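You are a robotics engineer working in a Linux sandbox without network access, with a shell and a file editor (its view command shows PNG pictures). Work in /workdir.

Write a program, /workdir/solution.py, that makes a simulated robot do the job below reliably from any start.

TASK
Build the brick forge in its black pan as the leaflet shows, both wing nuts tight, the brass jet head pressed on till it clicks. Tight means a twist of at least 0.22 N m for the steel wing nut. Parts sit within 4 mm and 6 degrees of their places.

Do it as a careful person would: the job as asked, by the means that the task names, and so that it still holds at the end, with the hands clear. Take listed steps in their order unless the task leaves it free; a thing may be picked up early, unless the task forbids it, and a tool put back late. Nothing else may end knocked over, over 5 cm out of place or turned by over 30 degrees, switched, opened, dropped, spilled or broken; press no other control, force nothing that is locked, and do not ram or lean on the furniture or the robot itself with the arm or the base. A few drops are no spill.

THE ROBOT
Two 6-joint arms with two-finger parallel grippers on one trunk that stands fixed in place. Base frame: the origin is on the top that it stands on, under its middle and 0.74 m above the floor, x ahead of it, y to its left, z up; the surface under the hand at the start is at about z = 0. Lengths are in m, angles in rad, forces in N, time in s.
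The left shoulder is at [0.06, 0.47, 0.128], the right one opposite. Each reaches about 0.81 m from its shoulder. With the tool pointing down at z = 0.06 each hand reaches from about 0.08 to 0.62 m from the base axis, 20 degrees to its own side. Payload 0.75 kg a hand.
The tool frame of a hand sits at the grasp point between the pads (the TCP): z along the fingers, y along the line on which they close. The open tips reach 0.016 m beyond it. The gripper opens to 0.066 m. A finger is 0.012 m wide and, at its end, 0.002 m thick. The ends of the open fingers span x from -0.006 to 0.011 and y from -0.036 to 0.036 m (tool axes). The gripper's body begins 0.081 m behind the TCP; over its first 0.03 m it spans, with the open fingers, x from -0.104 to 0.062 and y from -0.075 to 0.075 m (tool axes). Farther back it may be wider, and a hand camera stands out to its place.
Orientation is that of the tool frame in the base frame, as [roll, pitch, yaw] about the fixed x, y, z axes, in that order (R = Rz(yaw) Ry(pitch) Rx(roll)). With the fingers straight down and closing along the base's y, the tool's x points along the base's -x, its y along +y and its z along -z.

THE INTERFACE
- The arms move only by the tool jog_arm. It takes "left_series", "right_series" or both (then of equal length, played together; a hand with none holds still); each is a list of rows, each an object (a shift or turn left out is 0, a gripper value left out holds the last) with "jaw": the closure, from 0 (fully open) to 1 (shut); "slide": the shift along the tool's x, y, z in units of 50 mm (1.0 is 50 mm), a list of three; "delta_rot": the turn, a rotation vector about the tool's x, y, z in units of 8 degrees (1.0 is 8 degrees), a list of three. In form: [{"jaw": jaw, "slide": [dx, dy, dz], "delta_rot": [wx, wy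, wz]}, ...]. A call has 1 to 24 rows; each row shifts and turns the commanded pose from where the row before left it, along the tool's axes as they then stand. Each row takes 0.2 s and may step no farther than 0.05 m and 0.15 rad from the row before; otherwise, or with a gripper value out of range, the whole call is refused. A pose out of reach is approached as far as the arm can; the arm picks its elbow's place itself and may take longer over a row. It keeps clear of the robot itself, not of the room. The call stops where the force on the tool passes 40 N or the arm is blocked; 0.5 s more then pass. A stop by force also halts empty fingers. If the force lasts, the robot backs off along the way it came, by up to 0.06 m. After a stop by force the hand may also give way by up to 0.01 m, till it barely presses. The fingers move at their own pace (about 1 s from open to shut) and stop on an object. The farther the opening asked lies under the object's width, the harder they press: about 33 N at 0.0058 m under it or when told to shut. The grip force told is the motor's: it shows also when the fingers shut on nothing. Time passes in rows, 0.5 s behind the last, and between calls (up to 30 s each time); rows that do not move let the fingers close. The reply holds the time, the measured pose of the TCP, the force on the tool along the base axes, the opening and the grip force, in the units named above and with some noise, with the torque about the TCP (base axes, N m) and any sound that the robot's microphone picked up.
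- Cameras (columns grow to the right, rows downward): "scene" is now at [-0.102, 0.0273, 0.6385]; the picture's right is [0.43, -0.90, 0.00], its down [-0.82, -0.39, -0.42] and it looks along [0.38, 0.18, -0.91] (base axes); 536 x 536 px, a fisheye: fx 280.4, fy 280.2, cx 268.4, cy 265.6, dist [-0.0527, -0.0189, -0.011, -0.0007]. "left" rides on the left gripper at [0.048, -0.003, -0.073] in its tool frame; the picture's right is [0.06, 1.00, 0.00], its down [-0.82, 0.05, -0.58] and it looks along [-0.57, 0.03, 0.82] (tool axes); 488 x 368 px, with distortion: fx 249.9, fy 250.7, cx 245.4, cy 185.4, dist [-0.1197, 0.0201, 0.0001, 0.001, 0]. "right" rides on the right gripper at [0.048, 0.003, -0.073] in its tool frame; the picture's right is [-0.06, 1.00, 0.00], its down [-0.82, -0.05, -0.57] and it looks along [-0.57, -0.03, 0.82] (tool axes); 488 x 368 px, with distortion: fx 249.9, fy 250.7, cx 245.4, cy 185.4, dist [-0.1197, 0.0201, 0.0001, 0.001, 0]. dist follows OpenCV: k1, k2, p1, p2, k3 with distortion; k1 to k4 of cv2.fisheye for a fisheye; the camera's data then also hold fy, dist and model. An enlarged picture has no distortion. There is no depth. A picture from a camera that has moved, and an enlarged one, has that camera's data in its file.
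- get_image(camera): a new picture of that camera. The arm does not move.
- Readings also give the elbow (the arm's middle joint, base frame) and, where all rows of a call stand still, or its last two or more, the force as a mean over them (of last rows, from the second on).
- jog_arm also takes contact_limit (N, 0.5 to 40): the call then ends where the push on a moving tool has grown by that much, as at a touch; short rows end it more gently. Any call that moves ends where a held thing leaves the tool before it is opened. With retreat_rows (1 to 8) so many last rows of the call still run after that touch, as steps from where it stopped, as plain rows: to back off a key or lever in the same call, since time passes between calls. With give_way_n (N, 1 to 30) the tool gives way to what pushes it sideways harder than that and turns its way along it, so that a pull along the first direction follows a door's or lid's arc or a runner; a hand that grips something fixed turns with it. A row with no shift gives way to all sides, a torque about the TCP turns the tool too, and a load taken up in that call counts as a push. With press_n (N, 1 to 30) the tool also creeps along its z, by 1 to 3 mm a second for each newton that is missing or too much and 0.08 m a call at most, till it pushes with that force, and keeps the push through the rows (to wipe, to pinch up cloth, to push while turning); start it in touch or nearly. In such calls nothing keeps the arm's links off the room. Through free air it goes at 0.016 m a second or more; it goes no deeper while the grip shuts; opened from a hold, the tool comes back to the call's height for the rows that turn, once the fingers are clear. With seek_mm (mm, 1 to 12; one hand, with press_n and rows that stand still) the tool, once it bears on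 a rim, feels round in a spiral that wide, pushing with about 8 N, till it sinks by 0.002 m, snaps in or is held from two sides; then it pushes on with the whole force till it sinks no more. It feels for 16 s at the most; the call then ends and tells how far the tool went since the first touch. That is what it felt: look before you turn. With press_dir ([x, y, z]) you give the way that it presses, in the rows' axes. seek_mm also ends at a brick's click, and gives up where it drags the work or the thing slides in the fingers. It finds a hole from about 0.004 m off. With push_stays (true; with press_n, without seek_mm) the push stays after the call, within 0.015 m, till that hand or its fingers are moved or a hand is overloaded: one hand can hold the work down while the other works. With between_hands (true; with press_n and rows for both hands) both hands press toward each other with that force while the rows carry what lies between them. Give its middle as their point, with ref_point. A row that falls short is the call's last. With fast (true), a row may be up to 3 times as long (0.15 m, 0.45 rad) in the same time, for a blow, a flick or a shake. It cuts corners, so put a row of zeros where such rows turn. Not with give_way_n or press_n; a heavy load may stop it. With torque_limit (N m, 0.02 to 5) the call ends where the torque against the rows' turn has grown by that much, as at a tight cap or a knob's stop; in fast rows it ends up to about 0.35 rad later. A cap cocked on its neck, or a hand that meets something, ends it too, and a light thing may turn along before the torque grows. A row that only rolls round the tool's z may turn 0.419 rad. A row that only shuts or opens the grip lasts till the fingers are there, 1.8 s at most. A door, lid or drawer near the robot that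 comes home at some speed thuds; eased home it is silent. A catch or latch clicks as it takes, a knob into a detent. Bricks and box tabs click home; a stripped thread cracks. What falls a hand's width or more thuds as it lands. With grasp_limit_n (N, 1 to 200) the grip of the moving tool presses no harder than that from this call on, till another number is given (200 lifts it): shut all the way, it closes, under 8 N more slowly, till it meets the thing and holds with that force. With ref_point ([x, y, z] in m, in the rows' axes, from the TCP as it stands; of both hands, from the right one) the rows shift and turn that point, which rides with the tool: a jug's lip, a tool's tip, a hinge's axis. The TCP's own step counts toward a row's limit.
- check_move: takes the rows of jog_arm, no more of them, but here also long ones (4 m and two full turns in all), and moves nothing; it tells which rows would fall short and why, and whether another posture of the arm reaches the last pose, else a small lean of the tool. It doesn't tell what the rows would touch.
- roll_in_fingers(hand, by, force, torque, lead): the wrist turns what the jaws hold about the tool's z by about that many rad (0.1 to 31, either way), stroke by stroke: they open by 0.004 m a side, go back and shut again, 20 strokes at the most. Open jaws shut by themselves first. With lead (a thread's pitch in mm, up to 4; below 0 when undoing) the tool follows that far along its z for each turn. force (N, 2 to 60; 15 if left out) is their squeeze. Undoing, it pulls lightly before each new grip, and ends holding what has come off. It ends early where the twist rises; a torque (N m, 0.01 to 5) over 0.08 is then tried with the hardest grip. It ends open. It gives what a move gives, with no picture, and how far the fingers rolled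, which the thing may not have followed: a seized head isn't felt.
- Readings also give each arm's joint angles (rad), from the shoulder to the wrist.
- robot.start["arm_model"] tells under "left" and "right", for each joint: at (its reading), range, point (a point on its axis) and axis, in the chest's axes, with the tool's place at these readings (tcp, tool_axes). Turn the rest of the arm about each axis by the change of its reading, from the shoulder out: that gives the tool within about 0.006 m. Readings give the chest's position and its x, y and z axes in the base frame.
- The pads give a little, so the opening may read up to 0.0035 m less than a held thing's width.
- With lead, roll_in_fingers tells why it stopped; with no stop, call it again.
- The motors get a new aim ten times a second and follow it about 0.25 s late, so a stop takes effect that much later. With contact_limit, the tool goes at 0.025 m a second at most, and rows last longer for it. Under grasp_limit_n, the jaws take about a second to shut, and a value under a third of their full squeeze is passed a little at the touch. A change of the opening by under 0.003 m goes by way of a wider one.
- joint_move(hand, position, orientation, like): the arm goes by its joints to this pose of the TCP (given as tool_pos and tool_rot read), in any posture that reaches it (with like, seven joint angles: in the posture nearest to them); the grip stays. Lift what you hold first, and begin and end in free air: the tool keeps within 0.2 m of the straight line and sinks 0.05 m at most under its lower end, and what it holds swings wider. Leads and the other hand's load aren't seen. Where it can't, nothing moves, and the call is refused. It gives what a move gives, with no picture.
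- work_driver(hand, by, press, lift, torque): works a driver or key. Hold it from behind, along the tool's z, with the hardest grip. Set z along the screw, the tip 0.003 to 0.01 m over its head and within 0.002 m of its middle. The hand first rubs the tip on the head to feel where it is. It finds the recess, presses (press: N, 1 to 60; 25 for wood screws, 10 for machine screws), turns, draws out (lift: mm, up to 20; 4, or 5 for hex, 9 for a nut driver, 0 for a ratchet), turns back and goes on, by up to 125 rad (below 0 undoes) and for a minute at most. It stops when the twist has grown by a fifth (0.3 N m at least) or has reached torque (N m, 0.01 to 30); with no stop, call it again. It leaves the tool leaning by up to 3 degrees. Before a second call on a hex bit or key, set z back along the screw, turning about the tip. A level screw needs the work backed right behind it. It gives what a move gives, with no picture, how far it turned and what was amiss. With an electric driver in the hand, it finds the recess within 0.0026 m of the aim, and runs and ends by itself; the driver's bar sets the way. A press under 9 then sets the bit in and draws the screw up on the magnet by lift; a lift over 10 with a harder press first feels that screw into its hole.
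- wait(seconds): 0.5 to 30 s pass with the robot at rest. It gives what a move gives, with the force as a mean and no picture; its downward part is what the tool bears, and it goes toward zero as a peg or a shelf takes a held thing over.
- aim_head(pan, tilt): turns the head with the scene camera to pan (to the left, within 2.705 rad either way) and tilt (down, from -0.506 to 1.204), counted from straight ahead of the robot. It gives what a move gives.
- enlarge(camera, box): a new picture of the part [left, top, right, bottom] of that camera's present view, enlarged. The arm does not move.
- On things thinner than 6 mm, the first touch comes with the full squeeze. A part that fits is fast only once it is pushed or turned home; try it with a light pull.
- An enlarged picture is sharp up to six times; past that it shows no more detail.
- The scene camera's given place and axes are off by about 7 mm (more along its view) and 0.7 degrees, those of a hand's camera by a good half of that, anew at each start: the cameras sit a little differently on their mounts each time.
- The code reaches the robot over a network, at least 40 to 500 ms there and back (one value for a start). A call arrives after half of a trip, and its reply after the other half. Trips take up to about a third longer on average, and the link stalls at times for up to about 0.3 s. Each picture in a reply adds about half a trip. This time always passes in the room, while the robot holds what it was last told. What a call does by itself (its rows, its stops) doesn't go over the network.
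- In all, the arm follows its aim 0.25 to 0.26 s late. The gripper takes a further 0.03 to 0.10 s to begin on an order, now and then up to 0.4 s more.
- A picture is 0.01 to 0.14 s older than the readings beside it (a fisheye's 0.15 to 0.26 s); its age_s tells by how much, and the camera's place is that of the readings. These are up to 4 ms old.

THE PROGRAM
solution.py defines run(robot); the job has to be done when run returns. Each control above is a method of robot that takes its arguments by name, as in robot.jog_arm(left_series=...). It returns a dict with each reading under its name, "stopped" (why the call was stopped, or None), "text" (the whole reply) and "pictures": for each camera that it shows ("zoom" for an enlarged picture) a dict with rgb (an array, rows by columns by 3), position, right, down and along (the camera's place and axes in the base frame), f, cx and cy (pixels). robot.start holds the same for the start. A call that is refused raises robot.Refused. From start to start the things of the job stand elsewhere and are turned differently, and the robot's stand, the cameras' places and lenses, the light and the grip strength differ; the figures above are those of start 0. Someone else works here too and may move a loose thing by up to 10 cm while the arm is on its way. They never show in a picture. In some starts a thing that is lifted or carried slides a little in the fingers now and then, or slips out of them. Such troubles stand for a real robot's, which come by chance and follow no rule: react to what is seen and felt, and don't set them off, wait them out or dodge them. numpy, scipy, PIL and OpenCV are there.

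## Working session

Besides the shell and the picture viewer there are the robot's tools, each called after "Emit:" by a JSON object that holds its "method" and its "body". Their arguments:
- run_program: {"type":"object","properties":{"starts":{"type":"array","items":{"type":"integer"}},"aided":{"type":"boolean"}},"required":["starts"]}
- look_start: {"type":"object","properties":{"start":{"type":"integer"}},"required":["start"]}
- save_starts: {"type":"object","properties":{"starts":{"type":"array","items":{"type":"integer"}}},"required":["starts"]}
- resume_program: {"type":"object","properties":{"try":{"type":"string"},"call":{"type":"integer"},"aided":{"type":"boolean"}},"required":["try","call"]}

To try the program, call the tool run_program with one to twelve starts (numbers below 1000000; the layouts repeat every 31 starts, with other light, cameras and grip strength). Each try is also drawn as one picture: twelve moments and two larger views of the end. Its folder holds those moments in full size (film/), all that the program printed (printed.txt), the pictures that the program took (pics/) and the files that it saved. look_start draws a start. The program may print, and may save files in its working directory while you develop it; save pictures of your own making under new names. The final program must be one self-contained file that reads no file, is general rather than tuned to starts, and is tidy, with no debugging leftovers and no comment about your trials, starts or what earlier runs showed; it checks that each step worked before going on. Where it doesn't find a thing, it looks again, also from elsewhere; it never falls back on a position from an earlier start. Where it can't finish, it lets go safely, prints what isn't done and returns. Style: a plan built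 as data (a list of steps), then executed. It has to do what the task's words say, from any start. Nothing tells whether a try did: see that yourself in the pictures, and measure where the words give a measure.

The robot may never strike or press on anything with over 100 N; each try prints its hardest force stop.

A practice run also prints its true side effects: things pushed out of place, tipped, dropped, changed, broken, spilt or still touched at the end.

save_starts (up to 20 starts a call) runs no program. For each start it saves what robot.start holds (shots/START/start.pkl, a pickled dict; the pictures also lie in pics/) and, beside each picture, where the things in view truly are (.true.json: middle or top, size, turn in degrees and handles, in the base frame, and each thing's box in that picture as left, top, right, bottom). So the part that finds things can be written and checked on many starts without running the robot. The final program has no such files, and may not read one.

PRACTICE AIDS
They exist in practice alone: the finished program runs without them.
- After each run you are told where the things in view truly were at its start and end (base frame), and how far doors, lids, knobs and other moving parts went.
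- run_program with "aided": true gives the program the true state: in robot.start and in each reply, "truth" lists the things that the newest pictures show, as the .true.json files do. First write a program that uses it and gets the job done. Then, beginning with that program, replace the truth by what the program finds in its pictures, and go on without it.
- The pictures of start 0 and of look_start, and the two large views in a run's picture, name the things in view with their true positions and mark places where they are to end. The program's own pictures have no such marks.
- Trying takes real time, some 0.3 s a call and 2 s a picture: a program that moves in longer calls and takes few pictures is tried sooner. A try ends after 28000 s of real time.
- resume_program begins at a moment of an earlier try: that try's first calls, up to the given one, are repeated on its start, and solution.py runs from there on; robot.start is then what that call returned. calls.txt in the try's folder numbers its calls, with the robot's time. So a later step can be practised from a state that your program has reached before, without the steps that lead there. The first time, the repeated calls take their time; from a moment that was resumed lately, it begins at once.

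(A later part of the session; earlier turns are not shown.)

```bash
cd /workdir; cat src/p0*.py src/p1*.py src/p2*.py
```

```text
"""Builds the brick forge in its pan, in the order of the leaflet.

One Kalman filter keeps the poses of all parts together with the errors of the
arms and cameras.  It is fed by fitting edge models of the parts to enlarged
pictures.  The job is the list PLAN; each step is checked before the next one.
Lengths are in m and angles in rad unless a name says otherwise.
"""
import itertools
from collections import namedtuple

import cv2
import numpy as np
from scipy.spatial import ConvexHull
from scipy.spatial.transform import Rotation

cv2.setNumThreads(1)
DEG = np.pi / 180
X, Y, Z = np.eye(3)


class Trouble(Exception):
    """An attempt did not work; it may be made again."""


# ---------------------------------------------------------------- rigid motions

def rot(vector):
    return Rotation.from_rotvec(np.asarray(vector, float)).as_matrix()


def rotvec(R):
    return Rotation.from_matrix(R).as_rotvec()


def pose(R=np.eye(3), p=(0, 0, 0)):
    """Homogeneous transform; stacks of rotations or points give a stack."""
    R, p = np.asarray(R, float), np.asarray(p, float)
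    T = np.zeros(np.broadcast_shapes(R.shape[:-2], p.shape[:-1]) + (4, 4))
    T[..., :3, :3], T[..., :3, 3], T[..., 3, 3] = R, p, 1
    return T


def shift(x=0.0, y=0.0, z=0.0):
    return pose(p=(x, y, z))


def turn(axis, angle):
    return pose(rot(np.multiply.outer(angle, axis)))


def planar(x, y, yaw, z=0.0):
    return pose(rot(yaw * Z), (x, y, z))


def inv(T):
    Rt = np.swapaxes(T[..., :3, :3], -1, -2)
    return pose(Rt, -(Rt @ T[..., :3, 3:])[..., 0])


def apply(T, points):
    return np.asarray(points) @ np.swapaxes(T[..., :3, :3], -1, -2) + (T[:3, 3] if T.ndim == 2 else T[:, None, :3, 3])


def twist(x):
    return pose(rot(x[3:]), x[:3])


def untwist(T):
    return np.r_[T[:3, 3], rotvec(T[:3, :3])]


def adjoint(T):
    """Carries a small motion (shift, turn) from the frame T to its parent frame."""
    R, A = T[:3, :3], np.zeros((6, 6))
    A[:3, :3] = A[3:, 3:] = R
    A[:3, 3:] = np.cross(T[:3, 3], R.T).T
    return A


def unit(v):
    return v / (np.linalg.norm(v, axis=-1, keepdims=True) + 1e-12)


def wrap(angle, period=2 * np.pi):
    return (angle + period / 2) % period - period / 2


def heading(T):
    return np.arctan2(T[1, 0], T[0, 0])


def tilt(T):
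    return np.arccos(np.clip(T[2, 2], -1, 1))


def spread(shift_mm, turn_deg):
    """Covariance of a small motion from standard deviations (one for all axes, or three)."""
    return np.diag(np.r_[np.ones(3) * shift_mm * 1e-3, np.ones(3) * turn_deg * DEG] ** 2)


# ---------------------------------------------------------------- shapes

COLOURS = dict(wood=(190, 135, 80), orange=(228, 140, 62), white=(215, 200, 172), black=(62, 54, 50),
               steel=(160, 158, 160), brass=(190, 135, 25), iron=(74, 60, 52), hole=(30, 24, 20),
               plank=(165, 120, 80), finger=(32, 28, 25), paper=(170, 165, 160), room=(110, 100, 88))


def features(rgb):
    """Brightness and two colour ratios on a log scale, so that steps do not depend on exposure."""
    log = np.log(np.asarray(rgb, np.float32) + 12)
    r, g, b = log[..., 0], log[..., 1], log[..., 2]
    return np.stack([(r + g + b) / 3, 1.5 * (r - b), 2.0 * (r - g)], -1)


class Solid:
    """A convex piece.  Without a colour it only hides things; weight is the trust in its edges."""

    def __init__(self, points, colour=None, weight=1.0, rounding=0.0, radius=None):
        points = np.asarray(points, float)
        hull = ConvexHull(points)
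        faces = hull.equations
        self.paint, self.colour = colour, features(COLOURS[colour]) if colour else np.full(3, np.nan)
        self.weight, self.rounding, self.radius = weight if colour else 0.0, rounding, radius
        self.matt = colour != 'brass'       # highlights hide the creases of a shiny piece
        self.planes = faces[np.unique(np.round(faces, 5) + 0.0, axis=0, return_index=True)[1]]
        self.triangles = points[hull.simplices]
        i, k = np.nonzero(hull.neighbors > np.arange(len(faces))[:, None])
        n1, n2 = faces[i, :3], faces[hull.neighbors[i, k], :3]
        edges = np.stack([self.triangles[i, (k + 1) % 3], self.triangles[i, (k + 2) % 3], n1, n2])
        self.edges = edges[:, (n1 * n2).sum(1) < 0.9999]
        self.middle, self.half = (points.max(0) + points.min(0)) / 2, np.ptp(points, axis=0) / 2
        self.reach = np.linalg.norm(points - self.middle, axis=1).max()

    def hit(self, origin, rays):
        """Indices of the rays that meet the solid, their lengths and the normals met."""
        c = self.middle - origin
        k = np.flatnonzero(c @ c - (rays @ c) ** 2 < self.reach ** 2)
        slope = rays[k] @ self.planes[:, :3].T
        t = -(self.planes[:, :3] @ origin + self.planes[:, 3]) / np.where(slope == 0, 1e-12, slope)
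        entries = np.where(slope < 0, t, -np.inf)
        near = entries.max(1)
        ok = (near > 0) & (near < np.where(slope >= 0, t, np.inf).min(1))
        return k[ok], near[ok], self.planes[entries[ok].argmax(1), :3]

    def gap(self, points):
        """Distance of points (one a column) from the solid, never overstated; below zero inside it."""
        d = np.abs(points - self.middle[:, None])
        d = np.array([np.hypot(d[0], d[1]) - self.radius, d[2] - self.half[2]]) if self.radius else d - self.half[:, None]
        outline = np.linalg.norm(np.maximum(d, 0), axis=0) + np.minimum(d.max(0), 0)
        return outline if self.radius else np.maximum(outline, (self.planes[:, :3] @ points + self.planes[:, 3:]).max(0))

    def skin(self, step):
        points = []
        for a, b, c in self.triangles:
            n = int(np.linalg.norm([a - b, b - c, c - a], axis=1).max() / step * 1.5) + 1
            u, v = np.nonzero(np.add.outer(np.arange(n + 1), np.arange(n + 1)) <= n)
            points.append(a + np.outer(u / n, b - a) + np.outer(v / n, c - a))
        points = np.vstack([self.edges[0], self.edges[1]] + points)
        return points[np.unique(np.round(points / step), axis=0, return_index=True)[1]]


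def box(xs, ys, zs, *look, **options):
    return Solid(list(itertools.product(xs, ys, zs)), *look, **options)


def lathe(profile, colour=None, weight=1.0, at=(0, 0), sides=24, phase=0.0):
    angles = phase + np.arange(sides) * 2 * np.pi / sides
    points = [(at[0] + r * np.cos(a), at[1] + r * np.sin(a), z) for r, z in profile for a in angles]
    return Solid(points, colour, weight, radius=max(r for r, _ in profile))


def cylinder(r, z0, z1, *look, **options):
    return lathe([(r, z0), (r, z1)], *look, **options)


def slices(*levels):
    return [(x, y, z) for z, xs, ys in levels for x in xs for y in ys]


def brick(sx, sy, sz, colour):
    levels = ((0.0015, 0), (0.0003, 0.004), (0.0003, sz))
    corners = [(a * (sx / 2 - inset), b * (sy / 2 - inset), z) for inset, z in levels for a in (-1, 1) for b in (-1, 1)]
    return [Solid(corners, colour, rounding=0.0017)]


FLOOR_Z = 0.028     # top of the pan's plate
ROOF_Z = 0.113      # top of the walls
STRAP_Z = 0.0255    # top of the roof's strap over the roof's underside
COLLAR_Z = 0.061
ROD_Y, ROD_Z = 0.089, 0.1515
PITCH = 0.00125
FLANGE_Z, TUBE_Z = 0.052, 0.115
HUB_R, HUB_Z = 0.0093, 0.0132


def pan_shape():
    """The pan; its origin is on the table between the rods and its x points to the back."""
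    def rim(xs, ys, top):
        return box(xs, ys, (FLOOR_Z, top), 'black', 0.3)

    solids = [box((-0.1346, 0.097), (-0.104, 0.104), (FLOOR_Z - 0.003, FLOOR_Z), 'black'),
              rim((0.093, 0.096), (-0.0674, 0.0674), 0.0432), rim((-0.0955, -0.0925), (-0.0674, 0.0674), 0.0355),
              rim((-0.132, -0.129), (-0.0395, 0.0395), 0.038)]
    for s in (-1, 1):
        solids += [lathe([(0.004, FLOOR_Z), (0.004, ROD_Z - 0.001), (0.003, ROD_Z)], 'steel', at=(0, s * ROD_Y), sides=16),
                   cylinder(0.0068, FLOOR_Z, FLOOR_Z + 0.006, 'steel', 0.4, at=(0, s * ROD_Y), sides=6, phase=np.pi / 2),
                   rim((-0.0955, 0.096), (s * 0.0644, s * 0.0674), 0.0432),
                   rim((-0.0925, 0.0588), (s * 0.0275, s * 0.0305), 0.0315),
                   rim((-0.132, -0.0955), (s * 0.0365, s * 0.0395), 0.038)]
        for x in (-0.1113, 0.0737):
            solids += [box((x - 0.0123, x + 0.0123), (s * 0.08, s * 0.1282), (0, 0.0028), 'black'),
                       cylinder(0.0068, 0.0028, 0.0088, 'steel', 0.4, at=(x, s * 0.1163), sides=6)]
    return solids


def nut_shape():
    wing = [(0.008, 0.0035), (0.0213, 0.0085), (0.0236, 0.0225), (0.0215, 0.025), (0.0145, 0.025), (0.008, HUB_Z)]
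    return [cylinder(HUB_R, 0, HUB_Z, 'steel'), cylinder(0.0053, HUB_Z, HUB_Z + 1e-4, 'hole')] + [
        Solid([(s * x, y, z) for x, z in wing for y in (-0.00225, 0.00225)], 'steel') for s in (-1, 1)]


SHAPES = dict(
    pan=pan_shape(),
    tile=brick(0.15, 0.052, 0.025, 'orange'),
    back=brick(0.126, 0.032, 0.085, 'white'),
    wall=brick(0.15, 0.032, 0.085, 'white'),
    door=brick(0.07, 0.032, 0.055, 'orange'),
    roof=[box((-0.0915, 0.0915), (-0.0627, 0.0627), (0, 0.025), 'white', rounding=0.0005),
          box((-0.0163, 0.0163), (-0.1035, 0.1035), (0.0225, STRAP_Z), 'iron'),
          cylinder(0.0142, STRAP_Z, COLLAR_Z, 'iron')],
    nut=nut_shape(),
    tube=[lathe([(0.0095, 0), (0.0104, 0.002), (0.0104, TUBE_Z - 0.0032), (0.009, TUBE_Z)], 'iron'),
          cylinder(0.0145, FLANGE_Z, 0.0585, 'iron')],
    jet=[lathe([(0.0144, 0), (0.015, 0.0006), (0.0148, 0.033), (0.013, 0.0368), (0.0048, 0.0388)], 'brass'),
         lathe([(0.0048, 0.038), (0.0048, 0.0435), (0.0034, 0.0448)], 'brass'), cylinder(0.0034, 0.044, 0.054, 'brass')],
    leaflet=[Solid(slices((0, (-0.095, -0.093), (-0.21, 0.21)), (0.265, (0.056, 0.058), (-0.21, 0.21))), 'paper'),
             box((-0.093, 0.0965), (-0.21, 0.21), (0, 0.002), 'paper')])

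SHOULDERS = dict(left=np.array([0.06, 0.47, 0.128]), right=np.array([0.06, -0.47, 0.128]))
OTHER = dict(left='right', right='left')
# The bench, its holder for the tube and the wall behind it, in the frame of the pan, which is bolted to the bench.
TABLE = [box((-0.46, 0.34), (-0.6, 0.6), (-0.03, 0), 'wood', 0)]
HOLDER = [box((-0.176, -0.129), (-0.441, -0.271), (0, 0.006), 'plank'), box((-0.176, -0.129), (-0.441, -0.392), (0.006, 0.04), 'iron')]
SHED = [box((0.36, 0.4), (-0.7, 0.7), (0, 1))]
TRUNK = [cylinder(0.06, 0, 0.03, sides=8), Solid(slices((0, (-0.03, 0.035), (-0.03, 0.03)), (0.4, (-0.14, -0.08), (-0.03, 0.03))))]
TRUNK += [cylinder(r, 0, top, at=p[:2], sides=8) for p in SHOULDERS.values() for r, top in ((0.115, 0.025), (0.075, 0.16))]
TRUNK += [box((x - 0.21, x), (y - 0.06, y + 0.06), (0, 0.085)) for x, y, _ in SHOULDERS.values()]


def finger_shape(s):
    """One finger in the tool's axes, with its pad at y = 0."""
    tip = (0.016, (-0.003, 0.009), (0, s * 0.001))
    middle = (-0.032, (-0.025, 0.020), (s * 0.004, s * 0.025))
    root = (-0.055, (-0.032, 0.028), (s * 0.008, s * 0.028))
    carriage = (-0.075, (-0.03, 0.026), (s * 0.008, s * 0.04))
    return [Solid(slices(tip, middle), 'finger'), Solid(slices(middle, root)), Solid(slices(root, carriage))]


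FINGERS = {s: finger_shape(s) for s in (-1, 1)}
PALM = [box((-0.026, 0.018), (-0.076, 0.076), (-0.102, -0.071)), box((-0.042, 0.022), (-0.032, 0.032), (-0.22, -0.1)),
        box((-0.12, -0.035), (-0.03, 0.03), (-0.15, -0.095))]
LENS = [box((0.018, 0.061), (-0.014, 0.014), (-0.09, -0.066))]
LINK = [box((-0.035, 0.035), (-0.045, 0.045), (-0.02, 0.32))]


def skin(solids, step):
    return np.vstack([solid.skin(step) for solid in solids])


FINGER_SKINS = {s: skin(FINGERS[s], 0.007) for s in FINGERS}
PALM_SKIN = skin(PALM + LENS, 0.016)
SKINS = {kind: skin(solids, 0.01) for kind, solids in SHAPES.items() if kind not in ('pan', 'leaflet')}


def finger_points(opening):
    return np.vstack([points + s * opening / 2 * Y for s, points in FINGER_SKINS.items()])


# ---------------------------------------------------------------- fitting shapes to pictures

Edges = namedtuple('Edges', 'points pixels normals steps weights')
Fit = namedtuple('Fit', 'motion information pull share count')
SHADOW = 0.13       # this near a hand's camera, all faces of a thing look alike in the hand's shadow


class View:
    """An enlarged (pinhole) picture.  T is the camera's pose as now believed."""

    def __init__(self, camera, picture):
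        self.camera, self.rgb = camera, np.asarray(picture['rgb'])
        self.f, self.centre = picture['f'], np.array([picture['cx'], picture['cy']])
        axes = np.array([picture['right'], picture['down'], picture['along']]).T
        self.T = self.told = pose(Rotation.from_matrix(axes).as_matrix(), picture['position'])
        self.size = np.array(self.rgb.shape[1::-1])

    def project(self, points):
        Q = apply(inv(self.T), points)
        return Q[..., :2] / np.maximum(Q[..., 2:], 1e-3) * self.f + self.centre

    def inside(self, pixels, margin=6):
        return ((pixels > margin) & (pixels < self.size - 1 - margin)).all(-1)

    def rays(self, pixels):
        return unit(np.c_[(pixels - self.centre) / self.f, np.ones(len(pixels))] @ self.T[:3, :3].T)

    def cast(self, pixels, scene):
        """Depth, solid (its id) and expected colour features at these pixels."""
        rays, eye = self.rays(pixels), self.T[:3, 3]
        depth, owner = np.full(len(rays), np.inf), np.zeros(len(rays), np.int64)
        colour = np.tile(features(COLOURS['room']), (len(rays), 1))
        for T, solids in scene:
            origin, local = (eye - T[:3, 3]) @ T[:3, :3], rays @ T[:3, :3]
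            for solid in solids:
                k, t, normals = solid.hit(origin, local)
                nearer = t < depth[k]
                k = k[nearer]
                depth[k], owner[k] = t[nearer], id(solid)
                light = np.where(depth[k] > SHADOW, np.maximum(normals[nearer] @ T[2, :3], 0), 0.9)
                colour[k] = solid.colour + np.outer(light - 1, (0.45, 0, 0))
        return depth, owner, colour

    def edges(self, T, solids, scene, count=220):
        """Points on the visible edges of a shape at T, with the colour step expected across each."""
        eye, rows = apply(inv(T), self.T[:3, 3]), []
        for solid in (solid for solid in solids if solid.weight):
            a, b, n1, n2 = solid.edges
            front1, front2, bend = ((eye - a) * n1).sum(1) > 0, ((eye - a) * n2).sum(1) > 0, (n1 * n2).sum(1)
            outward = unit(np.cross(b - a, eye - a))
            outward *= np.sign(((n1 + n2) * outward).sum(1))[:, None]
            corner = (n1 + n2) / (1 + bend[:, None])
            inset = solid.rounding * (np.where((front1 ^ front2)[:, None], outward, unit(corner)) - corner)
            shown = (front1 ^ front2) | (front1 & front2 & (bend < 0.8) & solid.matt)
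            rows.append((a[shown], b[shown], inset[shown], np.full(shown.sum(), solid.weight), np.full(shown.sum(), id(solid))))
        a, b, inset, weights, owners = map(np.concatenate, zip(*rows))
        lengths = np.linalg.norm(self.project(apply(T, a)) - self.project(apply(T, b)), axis=1).clip(1e-6, 900)
        ends = np.cumsum(lengths)
        marks = np.arange(1.0, lengths.sum(), np.clip(lengths.sum() / count, 2.5, 9))
        k = np.searchsorted(ends, marks)
        points = b[k] + ((ends[k] - marks) / lengths[k])[:, None] * (a - b)[k]
        world = apply(T, points)
        pixels = self.project(world)
        keep = self.inside(pixels) & ((world - self.T[:3, 3]) @ self.T[:3, 2] > 0.02)
        k, points, world, pixels = k[keep], points[keep], world[keep], pixels[keep]
        normals = unit(self.project(apply(T, points + 1e-4 * unit(b - a)[k])) - pixels)[:, ::-1] * (1, -1)
        probes = np.vstack([pixels, pixels - 2 * normals, pixels + 2 * normals])
        depth, owner, colour = (np.split(found, 3) for found in self.cast(probes, [(T, solids)] + scene))
        steps = colour[2] - colour[1]
        keep = ((depth[0] > np.linalg.norm(world - self.T[:3, 3], axis=1) - 5e-4) & np.isfinite(steps[:, 0])
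                & ((owner[1] == owners[k]) | (owner[2] == owners[k])) & ((owner[1] != owner[2]) | (depth[0] > SHADOW)))
        weights = weights[k] * np.where(world[:, 2] < 0.001, 0.3, 1)
        points = (points + inset[k])[keep]
        return Edges(points, self.project(apply(T, points)), normals[keep], steps[keep], weights[keep])

    def jacobian(self, T, points, directions):
        """Pixels that points move along directions for a small motion of their body, in its own axes."""
        C = inv(self.T) @ T
        Q = apply(C, points)
        g = (np.c_[directions, -(directions * Q[:, :2]).sum(1) / Q[:, 2]] * (self.f / Q[:, 2:])) @ C[:3, :3]
        return np.c_[g, np.cross(points, g)]

    def match(self, edges, reach):
        """Offset along its normal and quality (0 to 1) of the picture's edge nearest to each model edge."""
        offsets = np.arange(-reach - 2, reach + 2.01, 0.5)
        line = edges.pixels[:, None] + offsets[:, None] * edges.normals[:, None]
        along = (edges.normals[:, ::-1] * (-1, 1))[:, None]
        image = self.rgb.astype(np.float32)
        profile = np.mean([cv2.remap(image, (line + k * along).astype(np.float32), None, cv2.INTER_LINEAR,
                                     borderMode=cv2.BORDER_REPLICATE) for k in (-1.5, 0, 1.5)], 0)
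        F, offsets, rows = features(profile), offsets[4:-4], np.arange(len(line))
        jumps = F[:, 8:] - F[:, :-8]
        signed = np.linalg.norm(edges.steps, axis=1) > 0.1
        score = np.where(signed[:, None], np.einsum('nkc,nc->nk', jumps, unit(edges.steps)), np.linalg.norm(jumps, axis=2))
        best = np.argmax(score * np.exp(-(offsets / reach) ** 2), 1)
        light = (profile / 255) ** 2
        slope = np.einsum('nkc,nc->nk', light[:, 6:-2] - light[:, 2:-6], unit(light[rows, best + 8] - light[rows, best]))
        near = np.abs(np.arange(len(offsets)) - best[:, None]) <= 4
        peak = np.argmax(np.where(near, slope, -np.inf), 1).clip(1, len(offsets) - 2)
        y0, y1, y2 = (slope[rows, peak + k] for k in (-1, 0, 1))
        sharp = (y1 >= y0) & (y1 >= y2)
        fine = np.where(sharp, 0.25 * (y0 - y2) / np.minimum(y0 - 2 * y1 + y2, -1e-9), 0)
        return offsets[peak] + fine, sharp * np.clip((score[rows, best] - 0.04) / 0.2, 0, 1) * np.where(signed, 1, 0.3)

    def search(self, T, edges, prior):
        """The motion within the prior that lays the edges best on the picture, by a shrinking random search."""
        use = np.linalg.norm(edges.steps, axis=1) > 0.25
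        points, pixels, normals, steps, weights = (field[use] for field in edges)
        if len(points) < 12:
            return np.zeros(6)
        root = np.linalg.cholesky(prior + 1e-14 * np.eye(6))
        J = np.stack([self.jacobian(T, points, np.tile(d, (len(points), 1))) @ root for d in np.eye(2)])
        blur = np.clip(np.sqrt(np.percentile((J ** 2).sum((0, 2)), 80)) / 4, 1.5, 8)
        expected = (steps / np.maximum((steps ** 2).sum(1, keepdims=True), 0.1)).astype(np.float32)
        random, mean, scale, F = np.random.default_rng(0), np.zeros(6), np.eye(6), features(self.rgb)
        for trials in (1200, 800, 400, 400, 300, 300, 200, 200):
            smooth = cv2.GaussianBlur(F, (0, 0), blur) * np.float32(0.31 * np.hypot(blur, 1))
            z = np.vstack([mean, mean + random.standard_normal((trials, 6)) @ scale.T])
            where = (pixels + np.einsum('dnk,tk->tnd', J, z)).astype(np.float32)
            seen = sum(normals[:, d] * np.einsum('tnc,nc->tn', cv2.remap(cv2.Sobel(smooth, -1, 1 - d, d), where, None,
                                                                         cv2.INTER_LINEAR), expected) for d in (0, 1))
            score = np.clip(seen, -0.2, 1) @ weights / weights.sum() - 0.004 * (z ** 2).sum(1)
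            elite = z[np.argsort(-score)[:24]]
            mean = elite[:8].mean(0)
            scale = np.linalg.cholesky((elite - mean).T @ (elite - mean) / 20 + 0.1 * scale @ scale.T + 1e-6 * np.eye(6))
            blur = max(1.5, 0.75 * blur)
        return root @ mean

    def fit(self, T, solids, scene, prior):
        """Fits a shape expected at T, give or take the prior.  None where too little of it shows."""
        edges = self.edges(T, solids, scene)
        if len(edges.points) < 14:
            return None
        J = self.jacobian(T, edges.points, edges.normals)
        doubt = np.sqrt(np.percentile(((J @ prior) * J).sum(1), 80))
        motion = self.search(T, edges, prior) if doubt > 2.5 else np.zeros(6)
        for reach, again in ((6, doubt > 2.5), (4, False), (3, True), (2.5, False)):
            here = T @ twist(motion)
            if again:
                edges = self.edges(here, solids, scene)
                if len(edges.points) < 14:
                    return None
            edges = edges._replace(pixels=self.project(apply(here, edges.points)))
            offsets, quality = self.match(edges, reach)
            J = self.jacobian(here, edges.points, edges.normals)
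            residual, target = offsets, offsets + J @ motion
            for _ in range(3):
                w = edges.weights * quality / (1 + (3.5 * residual / reach) ** 2) / 1.2 ** 2
                information, pull = J.T @ (w[:, None] * J), J.T @ (w * target)
                motion = prior @ np.linalg.solve(np.eye(6) + information @ prior, pull)
                residual = target - J @ motion
        telling = edges.weights * np.clip(np.linalg.norm(edges.steps, axis=1) / 0.6, 0.05, 1)
        share = telling @ (quality / (1 + (residual / 1.5) ** 4)) / telling.sum()
        return Fit(motion, information, pull, share, telling.sum())
```

```bash
cd /workdir; cat src/p3*.py src/p4*.py
```

```text
# ---------------------------------------------------------------- arms

UPPER_ARM, FOREARM, HAND = np.array([0.06, 0, 0.3]), 0.3, 0.2
LIMITS = np.array([[-3.0, -1.7, 0.45, -2.9, 0.25, -2.98], [3.0, 1.15, 3.0, 2.9, 2.14, 2.98]])
JOINT_AXES = np.array([Z, Y, Y, Z, Y, Z])
LINKS = np.array([0 * Z, UPPER_ARM, 0 * Z, FOREARM * Z, 0 * Z, HAND * Z])
OPEN = 0.066
STRENGTH = 10.8     # N m of weight that a shoulder can still raise; more it can only hold or let down


def forward(side, q):
    """Frames of the six joints and of the tool for joint angles q (one set or a stack)."""
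    frames, T = [], pose(p=SHOULDERS[side])
    for axis, link, angle in zip(JOINT_AXES, LINKS, np.moveaxis(q, -1, 0)):
        frames.append(T @ turn(axis, angle))
        T = frames[-1] @ pose(p=link)
    return frames + [T]


def backward(side, T):
    """Joint angles for tool poses; out of reach, the elbow comes out straight and so beyond LIMITS."""
    wrist = T[..., :3, 3] - HAND * T[..., :3, 2] - SHOULDERS[side]
    waist = np.arctan2(wrist[..., 1], wrist[..., 0])
    d, upper = np.linalg.norm(wrist, axis=-1), np.linalg.norm(UPPER_ARM)
    slope = np.arccos(wrist[..., 2] / d)
    shoulder = slope - np.arccos(np.clip((upper ** 2 + d ** 2 - FOREARM ** 2) / (2 * upper * d), -1, 1))
    forearm = slope + np.arccos(np.clip((FOREARM ** 2 + d ** 2 - upper ** 2) / (2 * FOREARM * d), -1, 1))
    shoulder = shoulder - np.arctan2(UPPER_ARM[0], UPPER_ARM[2])
    R = (inv(turn(Z, waist) @ turn(Y, forearm)) @ T)[..., :3, :3]
    return np.stack([waist, shoulder, forearm - shoulder, np.arctan2(R[..., 1, 2], R[..., 0, 2]),
                     np.arccos(np.clip(R[..., 2, 2], -1, 1)), np.arctan2(R[..., 2, 1], -R[..., 2, 0])], -1)


def screws(frames, about):
    """Shift of the point about, and turn, for a unit turn of each joint (one column each)."""
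    axes = np.array([frame[:3, :3] @ axis for frame, axis in zip(frames, JOINT_AXES)])
    return np.vstack([np.cross(axes, about - np.array(frames)[:6, :3, 3]).T, axes.T])


def gravity(side, q, load):
    """Torque of the weight about each joint (N m)."""
    f = forward(side, q)
    p = [frame[..., :3, 3] for frame in f]
    masses = ((1, 0.8, 0.35 * p[1] + 0.65 * p[2]), (2, 0.75, (p[2] + p[4]) / 2), (4, 0.75, 0.55 * p[4] + 0.45 * p[6]), (5, load, p[6]))
    return np.stack([sum((np.cross(at - p[j], -9.81 * mass * Z) * (f[j][..., :3, :3] @ JOINT_AXES[j])).sum(-1)
                         for link, mass, at in masses if link >= j) for j in range(6)], -1)


def strain(side, q, load):
    """Cost of holding a load at the joint angles q: it rises steeply near the shoulder's strength."""
    spare = STRENGTH - gravity(side, q, load)[..., 1]
    return 0.4 * np.maximum(0.8 - spare, 0) + 5 * np.maximum(0.2 - spare, 0)


class Arm:
    """Moves one arm by its joints, making up for their sag and for the dead band of their friction."""

    SAG = np.array([0, -0.16, -0.15, -0.65, -0.45, 0]) * DEG        # per N m
    BAND = np.array([0.14, 0.12, 0.12, 0.08, 0.2, 0.13]) * DEG
    BAND_PER_LOAD = np.array([0, 0.09, 0.065, 0, 0, 0]) * DEG       # per N m
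    GRAIN = np.array([4, 4, 6, 12, 10, 18]) * 1e-4                  # smaller errors are lost in the readings
    TRUST = np.array([8, 8, 8, 0.7, 0.7, 0.7])                      # in the tool's readings against the joints'
    SENSE = dict(left=np.array([-1, 1, 1, -1, 1, -1]), right=np.ones(6))

    def __init__(self, robot, side):
        self.robot, self.side, self.load, self.clicked = robot, side, 0.0, False
        self.read(robot.start)
        self.command, self.way, self.bias, self.synced = self.q.copy(), np.zeros(6), np.zeros(6), False

    def read(self, reply):
        def get(name):
            return np.array(reply[f'{self.side}_{name}'])

        q = get('joint angles')[[0, 1, 3, 4, 5, 6]] * self.SENSE[self.side]
        frames, told = forward(self.side, q), Rotation.from_euler('xyz', get('tool_rot')).as_matrix()
        miss = np.r_[get('tool_pos') - frames[-1][:3, 3], rotvec(told @ frames[-1][:3, :3].T)]
        J = screws(frames, get('tool_pos')) * self.TRUST[:, None]
        self.q = q + np.linalg.solve(J.T @ J + np.eye(6), J.T @ (self.TRUST * miss))
        self.opening, self.force, self.torque = float(get('opening')), get('contact_force'), get('torque')
        self.reply, self.clicked = reply, self.clicked or any(word in str(reply.get('heard')) for word in ('snap', 'click'))

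    def rest(self, seconds=0.5):
        self.read(self.robot.wait(seconds=seconds))

    def lag(self, q, way):
        """How far the command has to lie beyond q for joints that move the given way."""
        torque = gravity(self.side, q, self.load)
        return self.SAG * torque + way * (self.BAND + self.BAND_PER_LOAD * np.abs(torque))

    def rows_to(self, commands):
        """The rows, 0.2 s each, that take the command through these joint angles."""
        rows = []
        for command in commands:
            ends = forward(self.side, np.array([self.command, command]))[-1]
            step = untwist(inv(ends[0]) @ ends[1])
            pieces = int(max(np.linalg.norm(step[:3]) / 0.044, np.linalg.norm(step[3:]) / 0.135)) + 1
            Ts = forward(self.side, np.linspace(self.command, command, pieces + 1))[-1]
            rows += [dict(slide=(step[:3] / 0.05).tolist(), delta_rot=(step[3:] / (8 * DEG)).tolist())
                     for step in map(untwist, inv(Ts[:-1]) @ Ts[1:])]
            self.command = command
        return rows

    def rows_to_hold(self):
        """Rows that take the command back to the middle of the dead band, so that shaking does not move the joints on."""
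        surplus, self.way = self.lag(self.q, self.way) - self.lag(self.q, 0), np.zeros(6)
        return self.rows_to([self.command - surplus]) if surplus.any() else []

    def jog(self, rows, **options):
        """Plays rows; returns why they stopped early, or None.  After a stop, the robot's command can only be guessed."""
        for first in range(0, len(rows), 24):
            try:
                self.read(self.robot.jog_arm(**{f'{self.side}_series': rows[first:first + 24]}, **options))
                stopped = self.reply['stopped'] or ('short of reach' if 'out of reach' in self.reply['text'] else None)
            except self.robot.Refused as refusal:
                stopped = f'refused ({refusal})'
            if stopped:
                self.command, self.way, self.bias, self.synced = self.q + self.lag(self.q, 0), np.zeros(6), np.zeros(6), False
                return stopped
        return None

    def sync(self):
        """Makes the guessed command the robot's own.  The hand has to be in free air."""
        if not self.synced:
            self.command, self.bias, self.synced = self.q + self.lag(self.q, self.way), np.zeros(6), True
            T = forward(self.side, self.command)[-1]
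            self.read(self.robot.joint_move(hand=self.side, position=T[:3, 3].tolist(),
                                            orientation=Rotation.from_matrix(T[:3, :3]).as_euler('xyz').tolist(),
                                            like=list(self.reply[f'{self.side}_joint angles'])))

    def roll(self, angle, step=0.4, **options):
        """Turns the last joint alone; above zero it tightens."""
        rows, count = self.rows_to_hold(), int(abs(angle) / step) + 1
        self.command = self.command + np.r_[np.zeros(5), angle]
        return self.jog(rows + [dict(delta_rot=[0, 0, float(angle / count / (8 * DEG))])] * count, **options)

    def follow(self, qs, free=True, **options):
        """Leads the joints through qs.  In free air, what they then fall short by corrects the next move."""
        start, aim, aims, ways = self.q, self.q, [], []
        for q in qs:
            moves = np.abs(q - aim) > self.GRAIN
            self.way, aim = np.where(moves, np.sign(q - aim), self.way), np.where(moves, q, aim)
            aims.append(aim)
            ways.append(self.way)
        lags = self.lag(np.array(aims), np.array(ways))
        biases = self.bias * np.exp(-np.abs(aims - start)[:, :5].max(1, keepdims=True) / 0.5)
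        stopped = self.jog(self.rows_to(aims + lags + biases), **options)
        if free and not stopped:
            self.bias = (biases[-1] + (0.8 if np.abs(aim - start).max() > 0.15 else 0.55) * (aim - self.q)).clip(-2 * DEG, 2 * DEG)
            self.bias[1] = max(self.bias[1], -0.5 * DEG if self.overloaded() else -1.2 * DEG)
        return stopped

    def overloaded(self):
        return gravity(self.side, self.q, self.load)[1] > STRENGTH

    def unload(self):
        """Stops bearing or pressing on what the hand holds, so that the hand stays where it is when it opens."""
        self.load, self.way = 0.0, np.zeros(6)
        self.jog(self.rows_to([self.q + self.lag(self.q, 0) + self.bias]))

    def grip(self, opening, **options):
        self.jog(self.rows_to_hold() + [dict(jaw=float(np.clip(1 - opening / OPEN, 0, 1)))], **options)


# ---------------------------------------------------------------- what is believed about the world

PARTS = {'pan': 'pan', 'leaflet': 'leaflet', 'roof': 'roof', 'first wall': 'wall', 'second wall': 'wall', 'back wall': 'back',
         'tile': 'tile', 'door': 'door', 'jet head': 'jet', 'tube': 'tube', 'first nut': 'nut', 'second nut': 'nut'}
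DRIFT = spread(1.0, 0.15)       # of a hand, beyond what its joint offsets and flex explain
FIT_FLOOR = spread(0.2, 0.12)   # error that all edges of one fit have in common


def view_pose(picture):
    return View(None, picture).told


class World:
    """Kalman filter with six numbers for each part, camera and kind of arm error."""

    def __init__(self, robot):
        self.robot = robot
        self.arms = {side: Arm(robot, side) for side in SHOULDERS}
        self.mounts = {side: inv(forward(side, arm.q)[-1]) @ view_pose(robot.start['pictures'][side])
                       for side, arm in self.arms.items()}
        priors = {'scene': spread(np.array([7, 7, 12]), 0.7), **{name: spread(1, 1) for name in PARTS}}
        for side in self.arms:
            priors.update({(side, 'offset'): np.eye(6) * (1.3 * DEG) ** 2, (side, 'flex'): np.eye(6) * (0.12 * DEG) ** 2,
                           (side, 'base'): spread(0.6, 0.01), (side, 'drift'): DRIFT, side: spread(3.5, 0.4)})
        self.slot = {key: slice(6 * i, 6 * i + 6) for i, key in enumerate(priors)}
        self.x, self.P = np.zeros(6 * len(priors)), np.zeros((6 * len(priors),) * 2)
        for key, prior in priors.items():
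            self.P[self.slot[key], self.slot[key]] = prior
        self.poses, self.holder = {}, {}    # a held part's pose is kept in its tool's frame
        self.settled = {side: forward(side, arm.q)[-1] for side, arm in self.arms.items()}
        self.head = None

    def value(self, *key):
        return self.x[self.slot[key if len(key) > 1 else key[0]]]

    def own(self, key, block):
        J = np.zeros((6, len(self.x)))
        J[:, self.slot[key]] = block
        return J

    def age(self, side):
        """Lets the hand's drift fade and its doubt grow with the way that the hand has gone."""
        now, k = forward(side, self.arms[side].q)[-1], self.slot[side, 'drift']
        step = untwist(inv(self.settled[side]) @ now)
        keep = np.exp(-np.linalg.norm(step[:3]) / 0.4 - np.linalg.norm(step[3:]) / 4)
        self.x[k] *= keep
        self.P[k] *= keep
        self.P[:, k] *= keep
        self.P[k, k] += (1 - keep ** 2) * DRIFT
        self.settled[side] = now

    def links(self, side):
        arm = self.arms[side]
        torque = gravity(side, arm.q, arm.load)
        return forward(side, arm.q + self.value(side, 'offset') + self.value(side, 'flex') * torque), torque

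    def tool_frame(self, side):
        """The tool's true pose, and how the filter's numbers move it."""
        self.age(side)
        (*joints, T), torque = self.links(side)
        drift = self.value(side, 'drift') + self.value(side, 'base')
        T = pose(rot(drift[3:]) @ T[:3, :3], T[:3, 3] + drift[:3])
        S = screws(joints, 0 * Z)
        return T, (self.own((side, 'offset'), S) + self.own((side, 'flex'), S * torque)
                   + sum(self.own((side, kind), adjoint(pose(p=T[:3, 3]))) for kind in ('drift', 'base')))

    def frame(self, key):
        """Pose and Jacobian of a part or a camera."""
        if key == 'scene':
            side, local = None, self.head @ twist(self.value(key))
        elif key in self.arms:
            side, local = key, self.mounts[key] @ twist(self.value(key))
        else:
            side, local = self.holder.get(key), self.poses[key]
        parent, J = self.tool_frame(side) if side else (np.eye(4), 0)
        return parent @ local, J + self.own(key, adjoint(parent @ local))

    def at(self, name):
        return self.frame(name)[0]

    def tool(self, side):
        return self.tool_frame(side)[0]

    def joints(self, side, T):
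        """The joint readings at which the tool truly stands at T."""
        drift = self.value(side, 'drift') + self.value(side, 'base')
        q = backward(side, pose(rot(-drift[3:]) @ T[..., :3, :3], T[..., :3, 3] - drift[:3]))
        return q - self.value(side, 'offset') - self.value(side, 'flex') * gravity(side, q, self.arms[side].load)

    def update(self, H, information, pull):
        PH = self.P @ H.T
        gain = PH @ np.linalg.inv(np.eye(len(H)) + information @ H @ PH)
        self.x += gain @ pull
        self.P -= gain @ information @ PH.T
        self.P = (self.P + self.P.T) / 2
        for name in self.poses:
            self.poses[name] = self.poses[name] @ twist(self.value(name))
            self.x[self.slot[name]] = 0

    def belief(self):
        return self.x.copy(), self.P.copy(), dict(self.poses)

    def believe(self, belief):
        self.x, self.P, self.poses = (field.copy() for field in belief)

    def loosen(self, key, covariance):
        self.P[self.slot[key], self.slot[key]] += covariance

    def put(self, name, T, covariance):
        """Starts afresh on where a part is."""
        k = self.slot[name]
        self.poses[name], self.P[k], self.P[:, k] = T, 0, 0
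        self.holder.pop(name, None)
        self.loosen(name, covariance)

    def forget(self, name):
        self.poses.pop(name, None)
        self.holder.pop(name, None)

    def hand_over(self, name, side):
        """The part rides with this hand from now on, or with none."""
        T = self.at(name)
        tool, J = self.tool_frame(side or self.holder.pop(name))
        F = np.eye(len(self.x))
        F[self.slot[name]] += (-1 if side else 1) * adjoint(inv(T)) @ J
        self.P = F @ self.P @ F.T
        self.poses[name] = inv(tool) @ T if side else T
        if side:
            self.holder[name] = side

    def seat(self, name, base, place, covariance):
        """Starts afresh on where a part is, from its place on the part base."""
        B, J = self.frame(base)
        F = np.eye(len(self.x))
        F[self.slot[name]] = adjoint(inv(B @ place)) @ J
        self.put(name, B @ place, covariance)
        self.P = F @ self.P @ F.T
        self.loosen(name, covariance)

    def hand_solids(self, side, camera=None):
        T, half = self.tool(side), self.arms[side].opening / 2
        return [(T @ shift(y=s * half), FINGERS[s]) for s in FINGERS] + [(T, PALM + (LENS if camera != side else []))]

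    def arm_solids(self, side, camera=None):
        links = self.links(side)[0]
        return self.hand_solids(side, camera) + [(links[1] @ turn(Y, 0.2), LINK), (links[2], LINK)]

    def part_solids(self, but=()):
        """All that stands on the table, but for the parts named."""
        fixtures = [(np.eye(4), TRUNK)] + ([(self.at('pan'), HOLDER)] if 'pan' in self.poses else [])
        return fixtures + [(self.at(name), SHAPES[PARTS[name]]) for name in self.poses if name not in but]

    def scene(self, camera, but=()):
        return ([(self.poses.get('pan', shift(x=0.38)), TABLE)] + self.part_solids(but)
                + [group for side in self.arms for group in self.arm_solids(side, camera)])

    def picture(self, camera, frame):
        view = View(camera, self.robot.enlarge(camera=camera, box=[int(round(v)) for v in frame])['pictures']['zoom'])
        if camera == 'scene':
            self.head = view.told
        view.T = self.at(camera)
        return view

    def measure(self, view, name, need=0.5):
        """Fits a part in a view and learns from it.  Returns the Fit, or None where the part is hidden."""
        (view.T, JC), (T, J) = self.frame(view.camera), self.frame(name)
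        H = adjoint(inv(T)) @ (J - JC)
        fit = view.fit(T, SHAPES[PARTS[name]], self.scene(view.camera, [name]), H @ self.P @ H.T + FIT_FLOOR)
        if fit and fit.share >= need:
            self.learn(H, fit)
        return fit

    def learn(self, H, fit):
        damping = np.linalg.inv(np.eye(6) + fit.information @ FIT_FLOOR)
        self.update(H, damping @ fit.information, damping @ fit.pull)
```

```bash
cd /workdir; cat src/p5*.py src/p6*.py
```

```text
# ---------------------------------------------------------------- clearance and routes

DOWN = turn(Y, np.pi)


def tool_pose(p, yaw=0.0, lean=0.0):
    """Fingers down and closing across the heading yaw; a lean above zero points them along that heading."""
    return pose(p=p) @ turn(Z, yaw) @ turn(Y, -lean) @ DOWN


def within_reach(side, Ts):
    q = backward(side, Ts)
    return ((q > LIMITS[0]) & (q < LIMITS[1])).all(-1)


def eased(side, Ts):
    """The tool poses, where need be leaned away from the shoulder by the least angle that brings them within reach."""
    outward = unit((Ts[..., :3, 3] - SHOULDERS[side]) * (1, 1, 0))
    result, due = Ts, ~within_reach(side, Ts)
    for lean in np.arange(1, 9) * 1.5 * DEG if due.any() else ():
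        leaned = pose(rot(lean * np.cross(outward, Z)) @ Ts[..., :3, :3], Ts[..., :3, 3])
        helps = due & within_reach(side, leaned)
        result, due = np.where(helps[..., None, None], leaned, result), due & ~helps
    return result


def line(A, B, step=0.02, swing=0.1):
    """Poses from A (left out) straight to B."""
    shift_by, turn_by = B[:3, 3] - A[:3, 3], rotvec(B[:3, :3] @ A[:3, :3].T)
    count = int(max(np.linalg.norm(shift_by) / step, np.linalg.norm(turn_by) / swing)) + 1
    u = np.arange(1, count + 1)[:, None] / count
    return pose(rot(u * turn_by) @ A[:3, :3], A[:3, 3] + u * shift_by)


def clearance(Ts, points, obstacles, horizon=0.03):
    """For each pose, the least gap between the points carried with it and the obstacles."""
    gaps, middle = np.full((len(Ts), len(points)), horizon), points.mean(0)
    reach = np.linalg.norm(points - middle, axis=1).max() + horizon
    for T, solids in obstacles:
        local = inv(T) @ Ts
        low = np.min([solid.middle - solid.half for solid in solids], 0)[:, None] - horizon
        high = np.max([solid.middle + solid.half for solid in solids], 0)[:, None] + horizon
        centres = (local[:, :3, :3] @ middle + local[:, :3, 3]).T
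        near = np.flatnonzero(np.linalg.norm(centres - centres.clip(low, high), axis=0) < reach)
        cloud = local[near, :3, :3] @ points.T + local[near, :3, 3:]
        i, j = np.nonzero(((cloud > low) & (cloud < high)).all(1))
        cloud = np.ascontiguousarray(cloud[i, :, j].T)
        for solid in solids if len(i) else ():
            k = np.flatnonzero((np.abs(cloud - solid.middle[:, None]) < solid.half[:, None] + horizon).all(0))
            gaps[near[i[k]], j[k]] = np.minimum(gaps[near[i[k]], j[k]], solid.gap(cloud[:, k]))
    return gaps.min(1)


class Terrain:
    """Height of what stands on the table, widened by a margin."""

    CELL, CORNER, CELLS = 0.003, np.array([-0.3, -0.81]), (400, 540)

    def __init__(self, obstacles, margin):
        heights = np.zeros(self.CELLS, np.float32)
        for T, solids in obstacles:
            for solid in solids:
                cells = self.cells(apply(T, solid.edges[:2].reshape(-1, 3)))
                i, j = np.mgrid[tuple(slice(a, b + 1) for a, b in zip(cells.min(0), cells.max(0)))].reshape(2, -1)
                planes = solid.planes @ inv(T)
                upward = np.where(np.abs(planes[:, 2]) < 1e-6, 1e-6, planes[:, 2])
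                levels = (0.002 - (np.c_[i, j] * self.CELL + self.CORNER) @ planes[:, :2].T - planes[:, 3]) / upward
                top, bottom = levels[:, upward > 0].min(1), levels[:, upward < 0].max(1)
                heights[i, j] = np.maximum(heights[i, j], np.where(top > bottom, top - 0.002, 0))
        width = 2 * round(margin / self.CELL) + 1
        self.heights = cv2.dilate(heights, cv2.getStructuringElement(cv2.MORPH_ELLIPSE, (width, width)))

    def cells(self, points):
        return np.rint((points[..., :2] - self.CORNER) / self.CELL).astype(int).clip(0, np.array(self.CELLS) - 1)

    def headroom(self, Ts, points):
        """For each pose, how far the points carried with it could sink before they touch."""
        cloud = apply(Ts, points)
        cells = self.cells(cloud)
        return (cloud[..., 2] - self.heights[cells[..., 0], cells[..., 1]]).min(-1)


def to_polar(side, T):
    """The wrist's bearing, distance and height from the shoulder; the tool's yaw from that bearing, its lean and roll."""
    x, y, z = T[:3, 3] - HAND * T[:3, 2] - SHOULDERS[side]
    yaw, pitch, roll = Rotation.from_matrix((T @ DOWN)[:3, :3]).as_euler('ZYX')
    return np.array([np.arctan2(y, x), np.hypot(x, y), z, wrap(yaw - np.arctan2(y, x)), pitch, roll])


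def from_polar(side, v):
    bearing, distance, z, yaw, pitch, roll = v.T
    wrist = SHOULDERS[side] + np.c_[distance * np.cos(bearing), distance * np.sin(bearing), z]
    return pose(Rotation.from_euler('ZYX', np.c_[yaw + bearing, pitch, roll]).as_matrix(), wrist) @ DOWN @ shift(z=HAND)


def routes(side, A, B, points, terrain, margin, cruise=0.0, detours=60):
    """Yields ever better routes that lead the points from A to B over the terrain: three legs of tool poses each.

    The legs go up, across and down.  The way across is the direct one or a detour, and height costs extra.
    It keeps the points at least at the height cruise where the arm can reach that high.
    """
    a, b = to_polar(side, A), to_polar(side, B)
    scale, random, best = np.array([0.45, 1, 0, 0.12, 0.25, 0.25]), np.random.default_rng(0), np.inf
    for attempt in range(detours + 1):
        share = np.sort(random.uniform(0.1, 0.9, (attempt and 1 + attempt % 2, 1)), 0)
        vias = a + share * (b - a)
        vias[:, :2] += random.normal(0, (0.15, 0.07), (len(vias), 2))
        vias[:, 3] += random.normal(0, 0.3, len(vias)) * (b[3] - a[3])
        corners = [a, *vias, b]
        v = np.vstack([a] + [np.linspace(p, q, int(np.linalg.norm((q - p) * scale) / 0.012) + 2)[1:]
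                             for p, q in zip(corners, corners[1:])])
        if len(v) > best or v[:, 1].min() < 0.12:
            continue
        v[:, 2] = 0
        Ts = from_polar(side, v)
        ground = -apply(Ts, points)[..., 2].min(1)
        ceiling = np.sqrt(np.maximum(0.597 ** 2 - v[:, 1] ** 2, 0))
        need = np.maximum(margin - terrain.headroom(Ts, points), np.minimum(ground + cruise, ceiling))
        need[[0, -1]] = np.maximum(need[[0, -1]], (a[2], b[2]))
        steps = np.arange(len(v))
        v[:, 2] = (need - 0.012 * np.maximum(np.abs(steps[:, None] - steps) - 1, 0)).max(1)
        hull = np.minimum(np.maximum.accumulate(v[:, 2]), np.maximum.accumulate(v[::-1, 2])[::-1])
        v[:, 2] = np.maximum(need, np.minimum(hull, ceiling))
        Ts = from_polar(side, v)
        cost = len(v) + (0 if cruise else np.sum(v[:, 2] - ground) / 0.05)
        if cost < best and within_reach(side, Ts).all() and np.abs(np.diff(backward(side, Ts), axis=0)).max() < 1:
            best = cost
            yield [line(A, Ts[0]), Ts[1:], line(Ts[-1], B)]


# ---------------------------------------------------------------- finding parts by their colours

def colour_masks(F):
    """Which pixels could show which colour, from their features less those of the table."""
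    bright, warm, yellow = F[..., 0], F[..., 1], F[..., 1] - 1.9 * F[..., 2]
    dark, pale = (bright < -0.4) & (warm < 0.2), (bright > -0.35) & (warm < -0.25)
    masks = dict(wood=(np.abs(warm) < 0.17) & (bright > -0.35), orange=(warm > 0.22) & (yellow < 0.3), brass=yellow > 0.25,
                 steel=warm < -0.22, white=pale, paper=pale)
    return np.array([masks.get(colour, dark) for colour in COLOURS])


def samples(solids, count=160):
    """Points just inside the surface of a shape, and the numbers of their colours."""
    step = np.sqrt(max(np.prod(np.sort(solid.half)[1:]) for solid in solids)) / 5
    rows = [(solid.middle + (point - solid.middle) * np.maximum(1 - 0.0015 / solid.half, 0), list(COLOURS).index(solid.paint))
            for solid in solids for point in solid.skin(step)]
    return tuple(map(np.array, zip(*(rows[i] for i in np.random.default_rng(0).permutation(len(rows))[:count]))))


SAMPLES = {kind: samples(solids) for kind, solids in SHAPES.items()}


class Clues:
    """What the colours of a view tell beyond the things of the scene that are known already."""

    def __init__(self, view, scene):
        self.view, self.grid = view, np.stack(np.mgrid[1:view.size[1]:3, 1:view.size[0]:3][::-1], -1)
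        self.depth, owner, expected = self.cast(scene)
        F, self.table = features(cv2.GaussianBlur(view.rgb, (0, 0), 0.7)), owner == id(TABLE[0])
        wood = F[self.table & (F[..., 1] > 0.6)]
        self.seen = colour_masks(F - (np.median(wood, 0) if len(wood) > 200 else features(COLOURS['wood'])))
        self.seen[:, [0, -1]] = self.seen[:, :, [0, -1]] = False        # the rim stands for all beyond the picture
        self.bare = self.seen[0] & self.table
        self.votes = np.where(self.seen, 1, np.where(self.bare, -1.5, -0.3)).astype(np.float32)
        self.discount(expected, owner == 0)

    def cast(self, scene):
        return (cv2.resize(found.reshape(self.grid.shape[:2] + (-1,)).astype(float), self.view.size, interpolation=cv2.INTER_NEAREST)
                for found in self.view.cast(self.grid.reshape(-1, 2), scene))

    def discount(self, expected, anything=False):
        """Takes the votes from pixels whose colour is as expected."""
        known = colour_masks(expected - features(COLOURS['wood'])) | np.isnan(expected[..., 0]) | anything
        self.votes[self.seen & np.array([cv2.dilate(mask.astype(np.uint8), np.ones((7, 7))) for mask in known], bool)] = 0

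    def add(self, T, solids):
        """Takes one more thing as known."""
        depth, _, expected = self.cast([(T, solids)])
        self.discount(np.where((depth < self.depth)[..., None], expected, features(COLOURS['wood'])))
        self.depth = np.minimum(depth, self.depth)

    def lookup(self, Ts, points):
        """Rows and columns at which points carried with each pose would show, and whether nothing hides them."""
        cloud = apply(Ts, points)
        columns, rows = np.moveaxis(np.rint(self.view.project(cloud)).clip(0, self.view.size - 1).astype(int), -1, 0)
        return rows, columns, self.depth[rows, columns] > np.linalg.norm(cloud - self.view.T[:3, 3], axis=-1) - 0.008

    def support(self, Ts, kind, count=None):
        """For each pose, the mean vote for a thing of this kind there: 1 if all of it shows, 0 if it is hidden."""
        points, colours = (field[:count] for field in SAMPLES[kind])
        rows, columns, shown = self.lookup(Ts, points)
        votes = self.votes[colours, rows, columns] * shown
        return votes.sum(-1) / np.where(votes == 0, 0.3, 1).sum(-1)

    def vacant(self, T, kind):
        """Whether the bare table shows where this thing should hide it."""
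        rows, columns, shown = self.lookup(T, SAMPLES[kind][0])
        return (self.bare[rows, columns] & shown).mean() > (0.55 if kind == 'nut' else 0.25)

    def sightings(self, kind, spots, yaws, count=4):
        """The best distinct poses, with their support, of a thing that stands on one of the spots."""
        colour, middle = np.bincount(SAMPLES[kind][1]).argmax(), min(SHAPES[kind][0].middle[2], 0.02)
        width = int(self.view.f * SHAPES[kind][0].reach / self.depth.min(initial=0.6, where=self.table)) + 2
        pixels = self.view.project(spots + middle * Z)
        spots, (columns, rows) = spots[self.view.inside(pixels, 0)], pixels[self.view.inside(pixels, 0)].astype(int).T
        spots = spots[cv2.blur(self.votes[colour].clip(0), (width, width))[rows, columns] > 0.06]
        rough = np.max([self.support(pose(rot(yaw * Z), spots), kind, 20) for yaw in yaws[::4]], 0)
        spots = spots[np.argsort(-rough)[:min(400, (rough > 0.05).sum())]]
        Ts = np.array([pose(rot(yaw * Z), spots) for yaw in yaws])
        support, Ts, found = np.array([self.support(row, kind) for row in Ts]).ravel(), Ts.reshape(-1, 4, 4), []
        while len(found) < count and len(Ts) and support.max() > 0.2:
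            best = Ts[support.argmax()]
            found.append((support.max(), best))
            turned = np.abs(Ts[:, :3, 0] @ best[:3, 1])
            support = np.where((np.linalg.norm(Ts[:, :3, 3] - best[:3, 3], axis=1) < 0.012) & (turned < 0.3), 0, support)
        return found
```

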